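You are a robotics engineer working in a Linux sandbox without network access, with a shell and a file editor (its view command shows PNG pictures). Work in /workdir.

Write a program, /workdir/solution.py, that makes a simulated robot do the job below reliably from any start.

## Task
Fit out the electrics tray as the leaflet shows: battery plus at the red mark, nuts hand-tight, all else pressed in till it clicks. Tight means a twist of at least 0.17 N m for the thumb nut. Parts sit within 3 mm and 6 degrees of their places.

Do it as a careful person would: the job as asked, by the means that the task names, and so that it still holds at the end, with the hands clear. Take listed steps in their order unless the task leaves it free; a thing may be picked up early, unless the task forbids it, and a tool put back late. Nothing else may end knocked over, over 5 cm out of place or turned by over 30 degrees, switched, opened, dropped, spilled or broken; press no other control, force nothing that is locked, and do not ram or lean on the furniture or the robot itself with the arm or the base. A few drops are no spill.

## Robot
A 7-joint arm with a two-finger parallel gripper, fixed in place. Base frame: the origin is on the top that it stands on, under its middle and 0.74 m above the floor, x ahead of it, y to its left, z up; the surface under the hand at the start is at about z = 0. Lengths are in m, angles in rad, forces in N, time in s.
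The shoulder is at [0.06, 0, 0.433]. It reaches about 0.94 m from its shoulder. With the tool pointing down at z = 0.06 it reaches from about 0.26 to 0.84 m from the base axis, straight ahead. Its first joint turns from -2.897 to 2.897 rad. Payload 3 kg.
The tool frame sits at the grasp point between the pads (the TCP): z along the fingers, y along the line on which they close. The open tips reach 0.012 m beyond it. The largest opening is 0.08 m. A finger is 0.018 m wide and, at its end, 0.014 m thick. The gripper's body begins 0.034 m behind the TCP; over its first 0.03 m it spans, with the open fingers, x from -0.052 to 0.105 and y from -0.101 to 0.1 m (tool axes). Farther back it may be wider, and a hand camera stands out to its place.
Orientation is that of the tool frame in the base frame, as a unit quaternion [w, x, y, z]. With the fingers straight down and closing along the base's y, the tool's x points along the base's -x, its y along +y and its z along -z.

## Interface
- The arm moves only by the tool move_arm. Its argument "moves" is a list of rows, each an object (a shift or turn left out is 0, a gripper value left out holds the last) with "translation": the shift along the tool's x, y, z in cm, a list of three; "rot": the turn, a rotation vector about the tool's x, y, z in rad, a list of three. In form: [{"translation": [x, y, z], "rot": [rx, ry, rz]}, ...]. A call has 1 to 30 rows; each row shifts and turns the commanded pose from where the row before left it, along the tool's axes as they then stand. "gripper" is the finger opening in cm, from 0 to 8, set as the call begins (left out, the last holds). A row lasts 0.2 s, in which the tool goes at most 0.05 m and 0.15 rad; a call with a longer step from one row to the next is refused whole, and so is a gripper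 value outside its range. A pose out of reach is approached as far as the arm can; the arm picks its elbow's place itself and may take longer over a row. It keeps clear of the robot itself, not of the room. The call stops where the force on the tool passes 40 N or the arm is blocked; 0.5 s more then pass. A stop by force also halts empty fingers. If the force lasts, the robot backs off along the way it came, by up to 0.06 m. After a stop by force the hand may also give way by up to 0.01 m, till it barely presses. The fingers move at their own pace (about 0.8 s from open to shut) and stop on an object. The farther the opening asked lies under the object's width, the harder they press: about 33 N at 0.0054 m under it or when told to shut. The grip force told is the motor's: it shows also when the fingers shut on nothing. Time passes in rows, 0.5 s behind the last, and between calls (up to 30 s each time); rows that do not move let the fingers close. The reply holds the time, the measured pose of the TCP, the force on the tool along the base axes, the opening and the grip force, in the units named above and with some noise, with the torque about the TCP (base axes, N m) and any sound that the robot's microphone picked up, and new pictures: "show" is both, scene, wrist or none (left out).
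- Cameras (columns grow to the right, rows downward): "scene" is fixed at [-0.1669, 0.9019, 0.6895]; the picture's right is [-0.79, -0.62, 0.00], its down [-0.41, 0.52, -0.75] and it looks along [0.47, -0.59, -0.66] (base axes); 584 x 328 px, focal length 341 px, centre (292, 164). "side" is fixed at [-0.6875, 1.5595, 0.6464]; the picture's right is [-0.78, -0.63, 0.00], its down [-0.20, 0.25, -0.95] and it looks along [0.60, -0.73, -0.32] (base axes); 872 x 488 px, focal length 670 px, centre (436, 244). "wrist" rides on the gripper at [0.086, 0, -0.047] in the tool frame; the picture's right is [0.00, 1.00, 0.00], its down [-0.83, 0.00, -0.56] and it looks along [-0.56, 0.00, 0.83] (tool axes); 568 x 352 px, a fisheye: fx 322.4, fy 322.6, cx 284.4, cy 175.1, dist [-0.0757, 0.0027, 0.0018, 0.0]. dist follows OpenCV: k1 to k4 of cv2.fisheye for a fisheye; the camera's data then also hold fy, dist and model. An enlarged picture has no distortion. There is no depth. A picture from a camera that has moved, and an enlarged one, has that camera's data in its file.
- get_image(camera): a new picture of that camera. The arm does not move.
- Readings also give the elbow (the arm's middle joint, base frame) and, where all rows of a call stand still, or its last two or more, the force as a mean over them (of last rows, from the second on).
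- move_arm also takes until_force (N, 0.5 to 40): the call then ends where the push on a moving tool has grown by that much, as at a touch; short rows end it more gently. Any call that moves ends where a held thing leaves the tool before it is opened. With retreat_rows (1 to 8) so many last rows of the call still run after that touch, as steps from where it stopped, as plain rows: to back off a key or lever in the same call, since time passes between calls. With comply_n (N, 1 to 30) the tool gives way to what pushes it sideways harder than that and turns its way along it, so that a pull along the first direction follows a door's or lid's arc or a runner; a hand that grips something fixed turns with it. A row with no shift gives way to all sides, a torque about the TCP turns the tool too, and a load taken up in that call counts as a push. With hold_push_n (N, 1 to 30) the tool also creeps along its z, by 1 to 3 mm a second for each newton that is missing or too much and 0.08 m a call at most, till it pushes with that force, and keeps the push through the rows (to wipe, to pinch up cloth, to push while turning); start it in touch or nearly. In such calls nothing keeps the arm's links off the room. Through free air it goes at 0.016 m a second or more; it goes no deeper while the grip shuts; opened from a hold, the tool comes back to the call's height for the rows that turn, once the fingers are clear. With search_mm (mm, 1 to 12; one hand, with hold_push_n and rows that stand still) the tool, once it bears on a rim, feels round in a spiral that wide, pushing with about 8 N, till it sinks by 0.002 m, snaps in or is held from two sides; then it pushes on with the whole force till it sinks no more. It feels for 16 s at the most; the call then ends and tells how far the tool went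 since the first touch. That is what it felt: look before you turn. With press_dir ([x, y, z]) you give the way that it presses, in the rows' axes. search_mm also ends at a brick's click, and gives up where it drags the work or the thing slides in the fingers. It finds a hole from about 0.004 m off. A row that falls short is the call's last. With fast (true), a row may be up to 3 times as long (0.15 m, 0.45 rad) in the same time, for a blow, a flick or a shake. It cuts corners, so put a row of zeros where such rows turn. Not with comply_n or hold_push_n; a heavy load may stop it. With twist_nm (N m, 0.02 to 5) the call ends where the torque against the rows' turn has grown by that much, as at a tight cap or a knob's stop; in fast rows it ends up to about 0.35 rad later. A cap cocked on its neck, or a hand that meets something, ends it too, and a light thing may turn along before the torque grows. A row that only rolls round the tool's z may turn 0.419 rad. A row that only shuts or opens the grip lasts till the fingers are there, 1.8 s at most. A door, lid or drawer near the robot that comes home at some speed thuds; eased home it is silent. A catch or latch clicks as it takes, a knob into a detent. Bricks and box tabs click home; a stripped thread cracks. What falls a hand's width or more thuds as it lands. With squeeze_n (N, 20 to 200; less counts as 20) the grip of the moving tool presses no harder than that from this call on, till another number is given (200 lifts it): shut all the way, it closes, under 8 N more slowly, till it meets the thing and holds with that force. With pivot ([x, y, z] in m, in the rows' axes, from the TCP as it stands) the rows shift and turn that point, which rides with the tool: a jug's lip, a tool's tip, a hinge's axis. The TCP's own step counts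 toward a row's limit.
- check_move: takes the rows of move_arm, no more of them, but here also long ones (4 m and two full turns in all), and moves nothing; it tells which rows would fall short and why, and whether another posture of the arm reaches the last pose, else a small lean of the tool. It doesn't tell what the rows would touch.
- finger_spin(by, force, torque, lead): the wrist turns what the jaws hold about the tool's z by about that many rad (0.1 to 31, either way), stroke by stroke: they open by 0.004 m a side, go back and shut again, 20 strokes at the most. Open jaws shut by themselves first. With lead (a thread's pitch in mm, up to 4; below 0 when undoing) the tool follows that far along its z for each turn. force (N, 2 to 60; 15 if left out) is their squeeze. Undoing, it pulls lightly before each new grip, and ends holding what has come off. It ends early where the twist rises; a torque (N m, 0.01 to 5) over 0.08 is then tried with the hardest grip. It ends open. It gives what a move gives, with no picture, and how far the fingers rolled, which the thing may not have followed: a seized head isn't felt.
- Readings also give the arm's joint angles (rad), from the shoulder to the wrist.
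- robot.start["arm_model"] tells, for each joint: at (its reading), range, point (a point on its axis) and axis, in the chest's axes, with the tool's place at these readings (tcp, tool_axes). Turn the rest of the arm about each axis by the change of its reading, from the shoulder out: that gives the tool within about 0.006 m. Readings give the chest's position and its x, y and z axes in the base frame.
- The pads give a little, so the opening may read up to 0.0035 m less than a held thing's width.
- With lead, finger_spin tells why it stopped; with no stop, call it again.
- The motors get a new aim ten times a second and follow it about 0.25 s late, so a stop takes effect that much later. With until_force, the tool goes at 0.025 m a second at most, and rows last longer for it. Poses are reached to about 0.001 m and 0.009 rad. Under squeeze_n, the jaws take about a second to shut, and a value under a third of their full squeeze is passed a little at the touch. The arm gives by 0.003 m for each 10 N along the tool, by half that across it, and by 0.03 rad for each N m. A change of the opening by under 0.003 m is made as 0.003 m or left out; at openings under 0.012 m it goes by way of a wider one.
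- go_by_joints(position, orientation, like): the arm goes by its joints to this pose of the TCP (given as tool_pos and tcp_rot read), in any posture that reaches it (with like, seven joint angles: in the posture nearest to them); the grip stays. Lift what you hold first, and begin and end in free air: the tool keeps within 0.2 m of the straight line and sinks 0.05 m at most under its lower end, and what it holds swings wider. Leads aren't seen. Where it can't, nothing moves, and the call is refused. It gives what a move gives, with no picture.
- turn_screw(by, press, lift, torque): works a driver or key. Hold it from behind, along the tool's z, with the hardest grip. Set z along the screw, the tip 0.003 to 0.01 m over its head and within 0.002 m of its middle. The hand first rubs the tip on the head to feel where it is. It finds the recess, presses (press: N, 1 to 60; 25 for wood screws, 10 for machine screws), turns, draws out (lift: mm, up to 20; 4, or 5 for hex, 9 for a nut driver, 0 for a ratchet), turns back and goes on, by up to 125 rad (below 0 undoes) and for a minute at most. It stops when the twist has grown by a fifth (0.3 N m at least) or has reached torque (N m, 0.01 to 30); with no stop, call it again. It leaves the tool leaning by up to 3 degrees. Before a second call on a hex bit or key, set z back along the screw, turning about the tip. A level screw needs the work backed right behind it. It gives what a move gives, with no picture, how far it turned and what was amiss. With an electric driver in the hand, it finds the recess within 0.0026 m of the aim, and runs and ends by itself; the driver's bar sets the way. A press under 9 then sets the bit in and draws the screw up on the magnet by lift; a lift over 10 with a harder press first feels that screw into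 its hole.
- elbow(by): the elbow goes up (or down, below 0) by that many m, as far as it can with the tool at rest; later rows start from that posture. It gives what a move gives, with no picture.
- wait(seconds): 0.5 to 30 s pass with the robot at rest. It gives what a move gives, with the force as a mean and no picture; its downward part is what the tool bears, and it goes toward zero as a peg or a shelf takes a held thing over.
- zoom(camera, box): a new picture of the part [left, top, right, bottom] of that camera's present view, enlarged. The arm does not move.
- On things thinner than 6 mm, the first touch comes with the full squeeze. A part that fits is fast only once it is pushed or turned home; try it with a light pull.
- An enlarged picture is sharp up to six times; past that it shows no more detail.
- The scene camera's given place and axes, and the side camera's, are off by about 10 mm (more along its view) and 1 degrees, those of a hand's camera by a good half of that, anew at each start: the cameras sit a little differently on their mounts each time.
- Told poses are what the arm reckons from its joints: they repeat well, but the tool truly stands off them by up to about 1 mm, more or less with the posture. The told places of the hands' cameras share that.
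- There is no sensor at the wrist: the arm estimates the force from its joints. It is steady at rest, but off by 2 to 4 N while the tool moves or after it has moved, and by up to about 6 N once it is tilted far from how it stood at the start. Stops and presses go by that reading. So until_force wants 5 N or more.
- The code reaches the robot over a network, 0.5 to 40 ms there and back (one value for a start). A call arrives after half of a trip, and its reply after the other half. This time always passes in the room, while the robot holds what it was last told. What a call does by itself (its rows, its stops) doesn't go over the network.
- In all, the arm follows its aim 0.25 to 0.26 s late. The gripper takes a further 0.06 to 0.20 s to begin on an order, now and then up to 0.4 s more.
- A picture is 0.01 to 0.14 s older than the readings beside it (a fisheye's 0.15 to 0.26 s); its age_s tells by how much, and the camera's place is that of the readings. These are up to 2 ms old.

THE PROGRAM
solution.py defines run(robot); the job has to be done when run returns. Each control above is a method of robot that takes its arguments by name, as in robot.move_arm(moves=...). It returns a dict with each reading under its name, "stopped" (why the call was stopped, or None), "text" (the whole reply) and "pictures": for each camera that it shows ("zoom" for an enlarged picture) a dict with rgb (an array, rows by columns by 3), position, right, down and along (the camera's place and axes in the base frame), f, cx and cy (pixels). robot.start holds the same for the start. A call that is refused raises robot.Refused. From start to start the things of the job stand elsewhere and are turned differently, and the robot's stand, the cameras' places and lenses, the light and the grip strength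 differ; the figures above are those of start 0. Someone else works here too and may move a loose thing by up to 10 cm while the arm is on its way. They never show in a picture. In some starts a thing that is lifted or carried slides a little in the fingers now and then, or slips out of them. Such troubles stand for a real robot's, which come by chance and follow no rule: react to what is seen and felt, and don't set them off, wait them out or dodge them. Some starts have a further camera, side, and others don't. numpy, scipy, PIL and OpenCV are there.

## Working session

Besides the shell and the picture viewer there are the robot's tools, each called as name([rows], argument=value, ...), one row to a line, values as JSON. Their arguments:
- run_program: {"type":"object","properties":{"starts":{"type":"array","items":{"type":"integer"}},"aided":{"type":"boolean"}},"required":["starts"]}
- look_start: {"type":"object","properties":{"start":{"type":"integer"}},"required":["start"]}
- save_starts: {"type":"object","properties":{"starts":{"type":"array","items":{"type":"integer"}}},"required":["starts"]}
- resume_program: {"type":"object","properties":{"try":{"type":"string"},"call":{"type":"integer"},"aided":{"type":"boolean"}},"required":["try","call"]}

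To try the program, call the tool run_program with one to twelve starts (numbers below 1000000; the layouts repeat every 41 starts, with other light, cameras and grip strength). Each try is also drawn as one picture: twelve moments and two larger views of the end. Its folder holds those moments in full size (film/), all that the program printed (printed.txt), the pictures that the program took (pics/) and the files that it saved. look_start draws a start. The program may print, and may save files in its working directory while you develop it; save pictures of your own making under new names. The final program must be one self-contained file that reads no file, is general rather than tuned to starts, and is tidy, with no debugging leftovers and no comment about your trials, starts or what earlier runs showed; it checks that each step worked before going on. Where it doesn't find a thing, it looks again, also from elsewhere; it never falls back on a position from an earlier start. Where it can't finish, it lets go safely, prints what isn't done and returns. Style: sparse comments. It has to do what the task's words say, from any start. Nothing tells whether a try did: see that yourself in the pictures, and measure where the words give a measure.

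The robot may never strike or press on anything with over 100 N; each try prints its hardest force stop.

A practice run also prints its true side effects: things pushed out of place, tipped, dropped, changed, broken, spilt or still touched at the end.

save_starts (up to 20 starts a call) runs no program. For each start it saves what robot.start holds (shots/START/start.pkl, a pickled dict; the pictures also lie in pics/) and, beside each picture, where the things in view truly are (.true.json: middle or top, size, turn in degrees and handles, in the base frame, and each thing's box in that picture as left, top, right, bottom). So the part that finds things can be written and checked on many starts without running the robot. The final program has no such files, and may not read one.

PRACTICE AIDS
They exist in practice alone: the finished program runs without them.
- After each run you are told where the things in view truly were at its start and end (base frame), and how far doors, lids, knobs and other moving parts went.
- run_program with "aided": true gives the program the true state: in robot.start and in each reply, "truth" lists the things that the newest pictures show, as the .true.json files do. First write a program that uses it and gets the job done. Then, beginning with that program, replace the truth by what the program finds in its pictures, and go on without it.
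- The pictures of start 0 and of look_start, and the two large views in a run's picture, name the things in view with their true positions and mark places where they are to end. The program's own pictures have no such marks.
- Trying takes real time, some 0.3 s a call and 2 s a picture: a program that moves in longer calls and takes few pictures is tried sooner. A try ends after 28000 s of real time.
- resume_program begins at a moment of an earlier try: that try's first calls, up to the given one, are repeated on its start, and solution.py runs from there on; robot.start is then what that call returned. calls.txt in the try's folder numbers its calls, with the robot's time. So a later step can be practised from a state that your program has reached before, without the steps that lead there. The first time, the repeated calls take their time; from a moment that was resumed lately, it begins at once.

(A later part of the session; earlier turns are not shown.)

```bash
cd /workdir; cat src/45_parts.py src/47_search.py
```

```text
# ---------------------------------------------------------------- the parts

def fuse_shape(shape):
    shape.box(4.6, 19, (7, 19))
    for y in (-4.7, 4.7):
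        shape.box(0.8, 5.5, (0, 7), 0, y, toned=False, weight=1.5)
    return shape


def relay_shape(shape):
    shape.box(30, 24, (11, 38), fillet=0.6)
    for x, y in grid((-8, 8), (-7, 7)):
        shape.box(6.3, 0.8, (0, 11), x, y, toned=False, weight=0.7)
    return shape.strokes((-9, 0, 38), (9, 0, 38), EYE[1], UP, 8, 45)


def flasher_shape(shape):
    shape.turned([(28.2, 11), (28.2, 40), (24.2, 42)])
    for x, y in grid((-5.3, 5.3), (-7, 7)):
        shape.box(6, 0.8, (0, 11), x, y, toned=False)
    return shape


def regulator_shape(shape):
    shape.box(22, 22, (0, 14), fillet=0.6).box(41.5, 41.5, (14, 26.6), toned=False, faces=False)
    for x in steps(20, 6.65):
        first, inner = len(shape.p), abs(x) < 19
        shape.box(2.1, 41.5, (26.6, 37.8), x, toned=False, weight=0.35 if inner else 0.8, faces=False)
        shape.kind[first:] = shape.MARK if inner else shape.CREASE
    return shape


def ignition_shape(shape):
    return shape.box(51.8, 22.2, (14, 54), fillet=1.5).box(30, 14, (0, 14), toned=False, fillet=0.6)


def battery_shape(shape):
    shape.box(113, 38, (0, 85), fillet=1.5)
    for x in (-40, 40):
        shape.ring(16, 85.5, x, -9, weight=2).turned([(8, 85.5), (8, 93)], x, -9)
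    shape.face(rot(2, around(6))[:, :, 0] * 6.2 + (-40, -9, 85.5), UP, 2000, False)
    return shape


def bar_shape(shape):
    shape.box(158, 14, (0, 4)).box(48, 14, (4, 12))
    for x, (z, facing) in itertools.product((-70, 70), ((0, -1), (4, 1))):
        shape.ring(7.5, z, x, 0, facing, weight=2)
    return shape


def nut_shape(shape):
    return shape.turned([(24.5, 0), (24.5, 15)]).ring(7, 15).ring(7, 0, facing=-1)


def cap_shape(shape):
    shape.circle(7.8, 10, 0, 0, (1, 0), (1, 0), shape.MARK, False)
    return shape.turned([(15.6, 0), (15.6, 13.7), (13.6, 15)]).ring(9, 0, facing=-1, weight=2)


def cover_shape(shape):
    return shape.box(132, 34, (0, 22.6))


def sphere_points(n):
    z, a = 1 - (2 * np.arange(n) + 1) / n, np.arange(n) * PI * (3 - np.sqrt(5))
    return rot(2, a) @ rot(1, np.arccos(z))


class Kind:
    """A sort of part. Its fold tells how many turns about its z axis look alike; 0 is round."""

    def __init__(self, name, colour, build, boxes, fold=2, sides=(0, PI / 2), accent='grey'):
        self.name, self.colour, self.accent, self.boxes, self.fold = name, colour, accent, boxes, fold
        self.corners = boxes.corners()
        self.centre = boxes.T[0, :3, 3]
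        self.core = boxes.h[0]
        self.round = len(boxes.h) >= 4
        if self.round:
            self.core = self.core[[0, 0, 2]]
            rings = boxes.T[::4, 2, 3, None] + np.outer(boxes.h[::4, 2], (-1, 1))
            self.corners = np.concatenate([rot(2, around(24))[:, :, 0] * r + UP * z
                                           for r, zs in zip(boxes.h[::4, 0], rings) for z in zs])
        self.top = self.centre[2] + self.core[2]
        self.radius = norm(self.corners - self.centre).max()
        self.slack = np.clip(self.radius / 8, 2, 4)
        girth = 0.8 * np.sort(boxes.h[0])[1]
        self.shape = build(Shape(np.clip(self.radius / 9, 2, 4), girth))
        self.rough = build(Shape(np.clip(self.radius / 3.2, 4, 12), girth))
        self.rests = np.array([EYE, rot(0, PI)] + [rot(0, PI / 2) @ rot(2, side) for side in sides])
        turns = around(4 * int(1.2 * self.radius / self.slack + 1))
        self.rolls = turns[:len(turns) // fold if fold else 1]
        self.resting = np.concatenate([rot(2, self.rolls if i < 2 else turns) @ R for i, R in enumerate(self.rests)])
        self.heights = -self.lowest(self.placed(self.resting, np.zeros(3)))

    def leaning(self):
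        rolls = around(24)[:24 // self.fold if self.fold else 1]
        return (sphere_points(150)[:, None] @ rot(2, rolls)).reshape(-1, 3, 3)

    def placed(self, R, middle):
        return pose(middle - R @ self.centre, R)

    def middle(self, T):
        return carry(T, [self.centre])[..., 0, :]

    def lowest(self, T):
        return carry(T, self.corners)[..., 2].min(-1)


FUSE_BOXES = Boxes.block(5, 19, (7, 19)) + Boxes.block(1, 15, (0, 7))
FUSES = {amps: Kind('%d A fuse' % amps, colour, fuse_shape, FUSE_BOXES)
         for amps, colour in ((5, 'orange'), (10, 'red'), (15, 'blue'), (20, 'yellow'), (30, 'green'))}
RELAY = Kind('relay', 'black', relay_shape, Boxes.block(30, 24, (11, 38)) + Boxes.block(23, 1, (0, 11), 0, -7)
             + Boxes.block(23, 1, (0, 11), 0, 7))
FLASHER = Kind('flasher', 'orange', flasher_shape, Boxes.drum(28, (11, 42)) + Boxes.drum(19, (0, 11)),
               sides=around(8)[:4])
REGULATOR = Kind('regulator', 'grey', regulator_shape, Boxes.block(42, 42, (14, 38)) + Boxes.block(22, 22, (0, 14)))
IGNITION = Kind('ignition unit', 'blue', ignition_shape, Boxes.block(52, 22, (14, 54)) + Boxes.block(30, 14, (0, 14)))
BATTERY = Kind('battery', 'grey', battery_shape, Boxes.block(113, 38, (0, 85)) + Boxes.block(8, 8, (85, 94), -40, -9)
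               + Boxes.block(8, 8, (85, 94), 40, -9), 1, around(4), 'red')
BAR = Kind('bar', 'brass', bar_shape, Boxes.block(48, 14, (0, 12)) + Boxes.block(158, 14, (0, 4)), sides=[0])
NUT = Kind('thumb nut', 'brass', nut_shape, Boxes.drum(24.5, (0, 15)), 0, [0])
RED_CAP, BLACK_CAP = (Kind(name + ' cap', colour, cap_shape, Boxes.drum(16, (0, 15)), 0, [0])
                      for name, colour in (('red', 'red'), ('black', 'black')))
COVER = Kind('fuse cover', 'grey', cover_shape, Boxes.block(132, 34, (0, 23)), sides=[0])


# ---------------------------------------------------------------- finding parts in pictures

TABLE = (-530, 530, -260, 232)
PRINTED = sum([Boxes.block(w + 3, d + 3, (24, 26), x, y) for x, y, w, d in LABELS], Boxes())


class Find:
    """A pose of a part, and how well the pictures bear it out."""

    def __init__(self, kind, T, patches, resting):
        if kind is NUT and T[2, 2] < 0:
            T = T @ pose(2 * kind.centre, rot(0, PI))
        self.kind, self.T, self.resting = kind, T, resting
        good, due = support(kind.shape, patches, T)
        self.share = good / max(due, 0.25 * kind.radius * len(patches), 3 * kind.radius)
        self.hidden = due < 4 * kind.radius
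        sunk = -min(clearance(kind.boxes, T, NESTS)[0, 0], clearance(kind.boxes, T, GROUND).min())
        afloat = clearance(kind.boxes, T, GROUND + patches[0].blockers).min()
        self.score = ((good - 0.45 * due + 0.03 * due * resting * (1 + 0.7 * T[2, 2])) / kind.radius
                      - max(sunk - 1.5, 0) - np.clip(0.3 * (afloat - 1.5), 0, 1.2))


def ground_level(points, things=Boxes()):
    """The height of the floor, or of a broad and level thing on it, under each point."""
    broad = (things.T[:, 2, 2] > 0.99) & (things.h.min(1) > 11) & (things.h[:, 0] > 50) & (things.T[:, 2, 3] < 80)
    floors = GROUND + Boxes(things.T[broad], things.h[broad])
    inside = (abs(floors.local(points)) <= floors.h)[..., :2].all(-1)
    return (inside * (floors.T[:, 2, 3] + floors.h[:, 2])).max(-1)


def level_with(kind, T):
    """T turned onto the nearest face that the part can rest on, and the angle that this takes."""
    ups = kind.rests[:, 2]
    if kind.round:
        ups = np.array([UP, -UP, unit(T[2, :3] * (1, 1, 0))])
    else:
        ups = np.r_[ups, -ups]
    up = T[:3, :3] @ ups[(ups @ T[2, :3]).argmax()]
    angle = angle_between(up, UP)
    return moved(T, np.r_[0, 0, 0, unit(np.cross(up, UP)) * angle], kind.centre), angle


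def refine(kind, patches, T, resting, reach=None, rise=0.5):
    reach = reach or 1.2 * kind.slack
    turn = reach / kind.radius
    spread = [reach, reach, rise, 1e-5, 1e-5, turn] if resting else [reach] * 3 + [2 * turn] * 3
    for reaches in ((reach, 0.7 * reach), (max(0.45 * reach, 1), 0.9, 0.7)):
        T = fit(kind.shape, patches, T, spread, reaches, kind.centre)
    return Find(kind, T, patches, resting)


def settle(kind, patches, T, reach=None):
    """The best pose near T: free, or at rest on a face."""
    free = refine(kind, patches, T, False, reach)
    flat, angle = level_with(kind, free.T)
    if angle > 0.2:
        return free
    low, level = kind.lowest(flat), ground_level(kind.middle(flat), patches[0].blockers)
    flat = shifted(flat, UP * (level - low) * (abs(level - low) < 2.5))
    return max(free, refine(kind, patches, flat, True, 1.5), key=lambda find: find.score)


def patches_round(kind, views, centre, radius, blockers):
    probes = centre + grid((-1, 1), (-1, 1), [0]) * min(radius, 15)
    blockers = blockers.near(centre, radius + 90)
    views = [view for view in views if view.holds(view.project(probes)).sum() > 2]
    return [Patch(view, centre, radius + 6, kind.colour, 0.3 + kind.radius / 250, blockers, kind.accent) for view in views]


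def colour_votes(kind, views, points, ignored):
    """How much of the part's colour the views show round each point."""
    total, count = np.zeros(points.shape[:-1]), np.zeros(points.shape[:-1])
    for view in views:
        k = min(1, norm(view.middle - view.eye) / view.f)
        uv = view.project(points)
        if not view.holds(uv).any():
            continue
        small = cv2.resize(view.rgb, None, fx=k, fy=k, interpolation=cv2.INTER_AREA) * view.gains
        valid = cv2.resize(view.valid, small.shape[1::-1], interpolation=cv2.INTER_NEAREST)
        for corners in carry(inv(view.T), (ignored + view.blockers).corners()).reshape(-1, 8, 3):
            if corners[:, 2].min() > 5:
                cv2.fillConvexPoly(valid, cv2.convexHull((view.pixel(corners) * k).astype(np.int32)), 0)
        maps = np.dstack([belief(tone(small, kind.colour.replace('black', 'grey'))) * valid, valid]).astype(np.float32)
        maps = cv2.GaussianBlur(maps, (0, 0), 0.45 * np.sort(kind.boxes.h[0])[1])
        votes = np.array([sample(maps, layer) for layer in (uv + 0.5) * k - 0.5]) * view.holds(uv)[..., None]
        total += votes[..., 0]
        count += votes[..., 1]
    return total / (count + 0.25)


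def best_few(kind, patches, rotations, middles, count):
    """The best-supported combinations of a rotation and a place for the part's middle."""
    centre = middles.mean(0)
    poses = kind.placed(rotations[0], centre + rotations[1][:, None] * UP)
    scores = sum(patch.sweep(kind.rough, poses, middles - centre, kind.slack) for patch in patches)
    where, tops = scores.argmax(1), scores.max(1)
    poses = shifted(poses, middles[where] - centre)
    probes = carry(poses, [kind.centre - UP * kind.radius, kind.centre + UP * kind.radius])
    across = poses[:, :3, 0] * (kind.fold > 0)
    chosen = []
    while len(chosen) < count and tops.max() > 0:
        i = tops.argmax()
        chosen.append(poses[i])
        aligned = across @ across[i] if kind.fold == 1 else abs(across @ across[i])
        tops[(norm(probes - probes[i]).max(1) < 0.55 * kind.radius) & (aligned >= 0.85 * aligned[i])] = 0
    return chosen


def best_of(kind, finds, known):
    finds = [find for find in finds if find and clearance(kind.boxes, find.T, known).min() > -3]
    return max(finds, key=lambda find: find.score, default=None)


def search_among(kind, views, places, middles, known, sure=0.75):
    """The best pose of a part that rests on one of the places or leans with its middle at one of the middles."""
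    centre = places.mean(0) + UP * kind.heights.mean()
    patches = patches_round(kind, views, centre, norm(places - places.mean(0)).max() + kind.radius, FITTINGS + known)
    if not patches:
        return None
    finds = [refine(kind, patches, T, True) for lift in ((0, 6.5) if kind is BAR else (0,))
             for T in best_few(kind, patches, (kind.resting, kind.heights), places + UP * lift, 4)]
    best = best_of(kind, finds, known)
    best = best and best_of(kind, [best, settle(kind, patches, best.T)], known)
    if not best or best.share < sure:
        rotations = kind.leaning()
        leaning = best_few(kind, patches, (rotations, np.zeros(len(rotations))), middles, 5)
        best = best_of(kind, [best] + [settle(kind, patches, T) for T in leaning], known)
    return best


def floor_of(region, step, things=Boxes()):
    X, Y = np.meshgrid(np.arange(*region[:2], step), np.arange(*region[2:], step))
    return np.dstack([X, Y, ground_level(np.dstack([X, Y, 0 * X]), things)])


def search_near(kind, views, centre, reach, known, sure=0.75):
    offsets = steps(reach, kind.slack)
    places = centre + grid(offsets, offsets, [0])
    places[:, 2] = ground_level(places, known)
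    return search_among(kind, views, places, centre + grid(*[steps(1, 1) * 1.5 * kind.slack] * 3), known, sure)


def search_by_colour(kind, views, region, known, ignored):
    floor = floor_of(region, kind.slack, known)
    levels = np.arange(kind.heights.min(), kind.heights.max() + 8, 1.5 * kind.slack)
    ignored = ignored + known + (Boxes(GROUND.T[2], GROUND.h[2] + (0, 0, 14)) if kind.colour not in HUES else PRINTED)
    votes = colour_votes(kind, views, floor + UP * levels[:, None, None, None], ignored)
    peaks = votes.max(0)
    count, labels = cv2.connectedComponents((peaks > 0.3).astype(np.uint8))
    best = None
    for mask in sorted((labels == i for i in range(1, count)), key=lambda mask: -np.sort(peaks[mask])[-12:].sum())[:6]:
        mask = mask & (peaks > 0.6 * peaks[mask].max())
        places = floor[cv2.dilate(mask.astype(np.uint8), np.ones((3, 3), np.uint8)) > 0]
        k, n = np.unravel_index(np.argsort(-votes[:, mask].ravel())[:60], (len(levels), mask.sum()))
        best = best_of(kind, [best, search_among(kind, views, places, floor[mask][n] + UP * levels[k, None], known)], known)
        if best and best.share > 0.8:
            break
    return best


def search_by_outline(kind, views, region, known, ignored):
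    """Tries resting poses all over the region, whatever the colours."""
    floor = floor_of(region, 1.3 * kind.slack, known)
    tops = []
    for strip in np.array_split(floor, floor.shape[0] // 28 + 1):
        for tile in np.array_split(strip, floor.shape[1] // 28 + 1, 1):
            places = tile.reshape(-1, 3)
            places = places[(known + ignored).distance(places + UP * kind.heights.min()).min(1) > kind.core.min()]
            centre = tile.mean((0, 1))
            patches = patches_round(kind, views, centre, np.ptp(tile[..., :2], axis=(0, 1)).max() * 0.7 + kind.radius, Boxes())
            if len(places) and patches:
                poses = kind.placed(kind.resting, centre + kind.heights[:, None] * UP)
                scores = sum(patch.sweep(kind.rough, poses, places - centre, kind.slack) for patch in patches)
                i, j = np.unravel_index(scores.argmax(), scores.shape)
                tops.append((scores[i, j] / np.sqrt(len(patches)), kind.middle(poses[i]) + places[j] - centre))
    tops.sort(key=lambda top: -top[0])
    return best_of(kind, [search_near(kind, views, middle, 2 * kind.slack, known) for _, middle in tops[:4]], known)


def search(kind, views, region, known, ignored):
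    """The best pose of a part of this kind in the region, or None."""
    best = search_by_colour(kind, views, region, known, ignored)
    if not best or best.share < 0.62:
        best = best_of(kind, [best, search_by_outline(kind, views, region, known, ignored)], known)
    return best
```

```bash
cd /workdir; cat src/50_station.py src/60_planning.py
```

```text
# ---------------------------------------------------------------- moving about and looking

BERTH = 22.0


class Station:
    """The arm and its camera at the bench."""

    def __init__(self, robot):
        self.robot = robot
        self.arm = Arm(robot)
        self.joints = self.arm.joints
        self.lens = robot.start['pictures']['wrist']
        self.mount = inv(self.arm.told) @ View([self.lens], None, 0).mount
        self.correction = np.eye(4)
        self.gains = np.ones(3, np.float32)
        self.fixed = STAND
        self.loose = Boxes()
        self.load = Boxes()

    def obstacles(self):
        return self.fixed + self.loose

    def arm_clearance(self, q, obstacles=None):
        centres, radii = self.joints.balls(q)
        obstacles = self.obstacles() if obstacles is None else obstacles
        return (obstacles.distance(carry(self.arm.base, centres)).min(-1) - radii).min(-1)

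    def posture(self, T, also=(), obstacles=None, margin=12):
        """The easiest clear posture at T from which the other poses can be reached, and its strain."""
        to_base = inv(self.arm.base)
        q = self.joints.postures(to_base @ T)
        strain = self.joints.strain(q)
        for _ in range(5):
            if not len(q) or strain.min() > 3:
                break
            best = strain.argmin()
            way = [q[best]]
            for other in also:
                way.append(self.joints.follow(way[-1], to_base @ other))
                if way[-1] is None or self.joints.slack(way[-1]) < 0.04:
                    break
            else:
                if self.arm_clearance(np.array(way), obstacles).min() > margin:
                    return way[-1], float(self.joints.strain(np.array(way)).max())
            keep = abs(q - q[best]).max(1) > 0.35
            q, strain = q[keep], strain[keep]
        return None, np.inf

    def gaps(self, q):
        """The room round the hand and round the arm's links in each posture."""
        movers = fingers(self.arm.width, self.arm.width) + HAND + self.load
        T = self.arm.base @ self.joints.forward(q)
        return clearance(movers, T, self.obstacles(), BERTH).min(1), np.minimum(self.arm_clearance(q), BERTH)

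    def hazard(self, a, b):
        """The cost of swinging between two postures: for passing close to things, and for carrying a load high."""
        length = abs(b - a).max()
        count = 6 + max(14 * length, norm(self.joints.forward(a) - self.joints.forward(b)).sum() / 25)
        q = a + np.linspace(0, 1, int(count))[:, None] * (b - a)
        hand, links = self.gaps(q)
        if hand.min() < min(hand[0], hand[-1], 7) - 1.5 or links.min() < min(links[0], links[-1], 14) - 3:
            return np.inf
        p = self.joints.forward(q)[:, :3, 3]
        due = np.minimum(hand[0] + 0.15 * norm(p - p[0]), hand[-1] + 0.15 * norm(p - p[-1]))
        height = bool(len(self.load.h)) * max(p[:, 2].mean() - 80, 0)
        return 0.5 * (np.minimum(due, BERTH) - hand - 1).clip(0).max() + length * height / 100

    def raised(self, q, height):
        T = self.arm.base @ self.joints.forward(q)
        if T[2, 3] >= height:
            return q
        outward = unit((T[:3, 3] - self.arm.base[:3, 3]) * (1, 1, 0))
        for out in (0, 50, 110, -60):
            up = self.joints.follow(q, inv(self.arm.base) @ shifted(T, UP * (height - T[2, 3]) + outward * out))
            if up is not None and self.joints.slack(up) > 0.02:
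                return up
        return q

    def stopovers(self, ends):
        ends = [*ends, ends.mean(0)]
        stops = [self.raised(end, height) for end in ends for height in (115, 150, 200, 280, 380)]
        for end, (shoulder, elbow) in itertools.product(ends, ((0, 2.1), (-0.45, 2.4))):
            stops += [np.r_[end[0], shoulder, 0, elbow, end[4:]], np.r_[end[0], shoulder, 0, elbow, 0, 1.1, end[6]]]
        stops = np.unique(stops, axis=0)
        return stops[np.minimum(*self.gaps(stops)) > 7]

    def travel(self, T, q):
        """Goes through free air to T, which the posture q reaches, as low as is safe."""
        stops = np.array([self.arm.q, q])
        if self.hazard(*stops) > 0.8:
            stops = np.r_[stops, self.stopovers(stops)]
        costs = abs(stops[:, None] - stops).max(-1) + 0.5
        known = set()
        while True:
            onward = dijkstra(np.where(costs < np.inf, costs, 0), indices=1, return_predecessors=True)[1]
            if onward[0] < 0:
                raise Trouble('there is no clear way to a place')
            way = [0]
            while way[-1] != 1:
                way.append(onward[way[-1]])
            legs = [leg for leg in zip(way, way[1:]) if leg not in known]
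            if not legs:
                break
            for i, j in legs:
                costs[i, j] = costs[j, i] = costs[i, j] + self.hazard(stops[i], stops[j])
                known |= {(i, j), (j, i)}
        for i in way[1:-1]:
            self.arm.swing(stops[i])
        self.arm.swing(q, T)

    def camera(self, T):
        return T @ self.mount @ self.correction

    def zoom(self, boxes):
        self.arm.rest()
        pictures = [self.robot.zoom(camera='wrist', box=box)['pictures']['zoom'] for box in boxes]
        return self.register(View(pictures, self.arm.told, self.arm.width))

    def register(self, view):
        view.T = self.arm.base @ view.mount @ self.correction
        view.gains = self.gains
        view.blockers = fingers(view.opening, view.opening).at(self.arm.base @ view.told)
        return view

    def shoot(self, points, grain=0.5):
        """A view that takes in the points, with pixels of at most about grain mm."""
        p = carry(inv(self.camera(self.arm.T)), points)
        xy = np.clip(p[:, :2] / np.maximum(p[:, 2:], 10), (-0.7, -0.58), (0.7, 0.5))
        lo, extent = xy.min(0), np.maximum(np.ptp(xy, axis=0), 0.05)
        counts = np.ceil(extent / (540 * grain / max(p[:, 2].mean(), 40)))
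        half = max(0.525 * (extent / counts).max(), 0.14)
        boxes = []
        for tile in grid(*map(range, counts.astype(int))):
            corners = lo + extent * (tile + 0.5) / counts + half * grid((-1, 1), (-1, 1))
            theta = np.arctan(norm(corners))
            radius = theta * (1 + self.lens['dist'][0] * theta ** 2) * self.lens['f']
            uv = unit(corners) * radius[:, None] + (self.lens['cx'], self.lens['cy'])
            u, v = np.clip(uv, 0, self.lens['rgb'].shape[1::-1]).round().T
            boxes.append([int(u[:2].max()), int(v[::2].max()), int(u[2:].min()), int(v[1::2].min())])
        view = self.zoom(boxes)
        view.middle = np.mean(points, 0)
        return view

    def relate(self, view, blockers=Boxes()):
        """Sets the view right by the bench's edges in it; returns the correction."""
        patch = Patch(view, view.middle, 600, 'bright', blockers=blockers)
        drift = inv(fit(BENCH, [patch], np.eye(4), [0.8] * 3 + [0.002] * 3, (2, 1.5, 1, 0.7), view.middle))
        view.T, view.blockers = drift @ view.T, view.blockers.at(drift)
        return drift

    def viewpoint(self, target, distance, bearing, slant=0.55, freedom=0.8):
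        """A clear pose from which the camera sees the target from about this bearing and slant."""
        turn, lower, above, far = grid(steps(freedom, 0.2), (0, -0.15, 0.2), (0.15, 0, 0.3), (1, 1.25, 1.55, 2)).T
        R = tool(bearing + turn + PI, 0.6 - slant - lower - above)
        sight = (rot(2, bearing + turn) @ rot(1, slant + lower))[:, :, 2]
        eyes = target + sight * (distance * far)[:, None]
        T = pose(eyes - R @ self.mount[:3, 3], R)
        cost = abs(turn) + 1.5 * abs(lower) + 2 * abs(above - 0.15) + 1.5 * (far - 1)
        obstacles = self.obstacles()
        movers = fingers(self.arm.width, self.arm.width) + HAND + self.load
        cost += 9 * (clearance(movers, T, obstacles, 25).min(1) < 25)
        cost += 2 * obstacles.hide(target + sight * 22, eyes)
        best = (8, None, None)
        for i in np.argsort(cost):
            if cost[i] >= best[0]:
                break
            q, strain = self.posture(T[i], margin=25)
            best = min(best, (cost[i] + strain, T[i], q), key=lambda item: item[0])
        if best[1] is None:
            raise Trouble('no place to look from')
        return best[1:]

    def find_tray(self):
        def overlook(azimuth):
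            T = pose(rot(2, azimuth) @ (390, 0, 400), tool(azimuth, 0.45))
            self.arm.swing(self.posture(T)[0], T)

        if self.arm.T[2, 3] < 330:
            self.arm.nudge(UP * (330 - self.arm.T[2, 3]))
        for azimuth in (0.2, 0.9, -0.6, -1.4, 1.6):
            overlook(azimuth)
            for T in tray_candidates(self.zoom([[0, 0, *self.lens['rgb'].shape[1::-1]]])):
                if 250 < norm(T[:2, 3]) < 700 and T[0, 3] > 0:
                    overlook(np.arctan2(T[1, 3], T[0, 3]))
                    T, share = tray_in(self.shoot(carry(T, TRAY_CORNERS), 1), T)
                    if share > 0.4:
                        return self.set_board(T)
        raise Trouble('the tray was not found')

    def set_board(self, T):
        """T is the board's pose in the robot's frame."""
        middle = carry(T, [TRAY_MIDDLE])[0]
        R = rot(2, np.arctan2(T[1, 0], T[0, 0]))
        self.arm.base = inv(pose((middle - R @ TRAY_MIDDLE) * (1, 1, 0), R))
        self.nominal = self.arm.base
        self.stand = STAND.at(self.arm.base)
        self.fixed = GROUND + FITTINGS + ROOM + self.stand

    def survey(self, turn=0.0):
        """Views of the whole bench, from both sides."""
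        views = []
        for x, bearing in ((-330, 0), (-330, PI), (0, PI), (0, 0), (330, PI), (330, 0)):
            try:
                self.travel(*self.viewpoint(np.array([x, 20.0, 10]), 400, bearing + turn, 0.45))
            except Trouble:
                continue
            views.append(self.shoot(grid((x - 200, x + 200), (-230, 245), [10]), 0.55))
        return views

    def calibrate(self):
        """Finds the camera's true place on the hand and the board's on the table; returns a survey."""
        views, trays = [], []
        for bearing in (-PI / 2, PI, PI / 2, 0, 2.4, -0.8, 0.8, -2.4):
            aside = rot(2, bearing)[:, 1] * 70 * (-1) ** len(views)
            try:
                self.travel(*self.viewpoint(TRAY_MIDDLE + aside, 280, bearing, 0.45, 0.4))
            except Trouble:
                continue
            view = self.shoot(TRAY_CORNERS)
            T, share = tray_in(view, np.eye(4))
            if share > 0.4:
                views.append(view)
                trays.append(inv(view.T) @ T)
            if len(views) == 4:
                break
        if len(views) < 3:
            raise Trouble('the tray could not be measured')

        def board(x):
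            return pose((x[6], x[7], 0), rot(2, x[8]))

        def place(x):
            return inv(self.arm.base @ np.array([view.mount for view in views]) @ moved(np.eye(4), x)) @ board(x)

        def adopt(x):
            self.correction = moved(np.eye(4), x)
            self.set_board(inv(self.arm.base) @ board(x))
            for view in views:
                self.register(view)
            x[6:] = 0

        spread = np.array([6, 6, 12, 0.015, 0.015, 0.015, 30, 30, 0.1])
        probes = TRAY_MIDDLE + grid((-90, 90), (-50, 50), [0])
        x = np.zeros(9)
        for _ in range(3):
            miss = [carry(place(x + d), probes).ravel() for d in np.r_[[0 * x], np.diag(spread * 1e-3)]]
            J, r = np.transpose(miss[1:] - miss[0]) * 1e3, miss[0] - carry(np.array(trays), probes).ravel()
            x += np.linalg.solve(J.T @ J + np.eye(9), -J.T @ r - x / spread) * spread
        adopt(x)
        self.gains = white_balance(views)
        survey = self.survey()
        views += survey
        patches = [Patch(view, view.middle, 600, 'bright') for view in views]
        adopt(align(BENCH, patches, place, spread, (5, 4, 3, 2, 1.5, 1, 0.7), x))
        return survey


# ---------------------------------------------------------------- choosing grips

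STEP = 3.0
HOVER = 30.0
FLOOR = Boxes.block(2000, 2000, (-40, 0))


def pinches(kind, T, skewed):
    """Lines to close the fingers on: the line, the normal of the faces that it meets, and the skew between them."""
    R = T[:3, :3]
    normals = list(R.T)
    if kind.round:
        level = unit(np.cross(R[:, 2], UP)) if abs(R[2, 2]) < 0.999 else R[:, 0]
        normals = [R[:, 2]] + [spin(R[:, 2] * a) @ level for a in around(24)[:12]]
    if not skewed:
        return [(n, n, 0.0) for n in normals if abs(n[2]) < 0.4]
    lines = []
    for n in normals[:2] if kind.round and abs(R[2, 2]) < 0.8 else normals:
        for turn, roll in grid(steps(0.6, 0.2), steps(0.22, 0.11)):
            line = (rot(2, np.arctan2(n[1], n[0]) + turn) @ rot(1, roll))[:, 0]
            skew = angle_between(line, n)
            if 0.05 < skew < np.clip(14 / kind.radius, 0.25, 0.8) and not (turn and kind.round and abs(R[2, 2]) > 0.8):
                lines.append((line, n, skew))
    return lines


class Grips:
    """Ways to pinch a part that lies at T: the tool's poses in the part's frame (G) and in the board's (P)."""
    PAD = grid(np.arange(-8.5, 9), [0], np.arange(-8.5, TIP))

    def __init__(self, part, T, obstacles, skewed):
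        kind = part.kind
        tilts = steps(0.7, 0.35) if skewed else steps(1.05, 0.0875 if kind.radius < 18 and not kind.round else 0.131)
        found = [self.on_line(kind, T, tilts, *pinch) for pinch in pinches(kind, T, skewed)]
        found = [item for item in found if item] or [(np.zeros((0, 4, 4)), [], [], [])]
        self.G, self.width, self.cost, self.flush = (np.concatenate(column) for column in zip(*found))
        self.P, self.obstacles = T @ self.G, obstacles
        self.room, self.ways = np.full(len(self.G), np.nan), np.tile(UP, (len(self.G), 1))
        pinned = clearance(kind.boxes, shifted(T, np.outer((0, 6, 14, 24), UP)), obstacles).min(1)
        self.cost += 3 * (pinned[1:].min() < min(pinned[0], 0) - 1.5)
        for P in part.failed:
            self.cost += 2.5 * (abs(self.P - P)[:, :3, 1:3].max((1, 2)) < 0.2) * (norm(self.P[:, :3, 3] - P[:3, 3]) < 6)

    def access(self, index):
        """The cost of getting the fingers into these grips, from above or else along their length."""
        new = np.unique(index[np.isnan(self.room[index])])
        self.room[new] = passage(self.P[new], self.width[new], UP, self.obstacles)
        new = new[(self.room[new] > 1.5) & (self.P[new, 2, 2] > -0.95)]
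        along = passage(self.P[new], self.width[new], -self.P[new, :3, 2], self.obstacles) + 0.7
        new, along = new[along < self.room[new]], along[along < self.room[new]]
        self.room[new], self.ways[new] = along, -self.P[new, :3, 2]
        return self.room[index]

    def on_line(self, kind, T, tilts, line, normal, skew):
        corners = carry(T, kind.corners)
        reach = corners @ line
        width = np.ptp(reach)
        if width > 68:
            return None
        middle = kind.middle(T)
        middle = middle + line * ((reach.max() + reach.min()) / 2 - middle @ line)
        endwise = abs(normal @ T[:3, 2]) > 0.9
        first = T[:3, 0] if endwise else T[:3, 2]
        plane = np.array([first, np.cross(normal, first)])
        half = abs(plane @ T[:3, :3]) @ kind.core
        if endwise:
            half = np.minimum(half, np.maximum(abs(kind.corners[kind.corners[:, 2] < 0.1, :2]).max(0), 2.3))
        if kind.round:
            half = 0.8 * half if endwise else np.array([kind.core[2], 3])
        down = unit(line * line[2] - UP)
        side = np.cross(line, down)
        wide, tall = half @ abs(plane @ side), half @ abs(plane[:, 2])
        top = middle[2] + tall
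        levels = np.linspace(max(corners[:, 2].min() + 0.7, top - 24), top - 2.2, int(np.clip(2 * tall, 3, 9)))
        offsets = np.unique(np.r_[np.linspace(-1, 1, 7 if skew else 11) * (wide + 7), 0])
        tilt, offset, level = grid(tilts, offsets, levels).T
        z = np.outer(np.cos(tilt), down) + np.outer(np.sin(tilt), side)
        R = np.stack([np.cross(line, z), np.broadcast_to(line, z.shape), z], -1)
        drop = abs(R[:, 2]) @ (9, width / 2 + 15, TIP)
        p = np.outer(offset, side) + np.outer((level + drop - middle[2]) / down[2], down)
        pad = ((plane @ R) @ self.PAD.T + (p @ plane.T)[..., None]).astype(np.float32)
        touch = (abs(pad) < half[:, None]).all(1)
        area = touch.sum(1)
        lever = norm((pad * touch[:, None]).sum(2) / np.maximum(area, 1)[:, None] @ plane * (1, 1, 0.2))
        ample = min(2.4 * half.prod(), 260)
        cost = (0.45 * np.maximum(ample / np.maximum(area, 1), 1) + lever * (0.25 if kind is BATTERY else 0.04)
                + 0.5 * tilt ** 2 + 3 * abs(line[2]) + 0.7 * endwise + (1.5 + 4 * skew) * (skew > 0))
        keep = area > max(0.16 * ample, 7)
        G = inv(T) @ pose(middle + p[keep], R[keep])
        G = np.r_[G, G @ pose(R=rot(2, PI))]
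        return G, np.full(len(G), round(width, 1)), np.tile(cost[keep], 2), np.full(len(G), not skew)


def tightness(gap):
    return np.where(gap > -0.8, 3 / np.clip(gap + 1, 0.2, 6) - 0.5, np.inf)


def passage(P, width, way, obstacles, ground=GROUND, length=HOVER, spare=1.0):
    """The cost of the hand's coming down to the poses P from the directions way, with its fingers just open."""
    cost = np.zeros(len(P))
    way = np.broadcast_to(way, (len(P), 3))
    for w in np.unique(width):
        jaws = fingers(w, w + 2 * spare)
        tips = Boxes(jaws.T[:2], jaws.h[:2])
        index = np.nonzero(np.broadcast_to(width, len(P)) == w)[0]
        gap = np.full(len(index), 5.0)
        stages = [(tips, 0, obstacles, 0), (tips, 0, ground, None), (HAND, 0, obstacles + ground, 2), (jaws, 0, obstacles, 0)]
        stages += [(jaws, far, obstacles + ground, 0) for far in (4.5, 11, 20) if far < length]
        stages += [(jaws + HAND, far, obstacles + ground, 1) for far in np.arange(length, 8, -15)]
        for movers, far, things, margin in stages:
            gaps = clearance(movers, shifted(P[index], way[index] * far), things, 5 + (margin or 0)).min(1)
            gap = np.where(gaps > 0.2, gap, -1) if margin is None else np.minimum(gap, gaps - margin)
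            cost[index] = tightness(gap)
            index, gap = index[gap > -0.8], gap[gap > -0.8]
    return cost


def cheapest(costs, extras, limit=np.inf, budget=6000):
    """The index with the least cost once the extra costs, which are slow to reckon, are added; and that cost."""
    order = np.argsort(costs)[:budget]
    best = None
    for first in range(0, len(order), 300):
        index = order[first:first + 300]
        total = costs[index]
        for extra in extras[:-1]:
            index, total = index[total < limit], total[total < limit]
            total = total + extra(index) if len(index) else total
        for k in np.argsort(total):
            if total[k] >= limit:
                break
            cost = total[k] + extras[-1](index[k])
            if cost < limit:
                best, limit = index[k], cost
        if costs[order[first]] >= limit:
            break
    return best, limit if best is not None else np.inf
```

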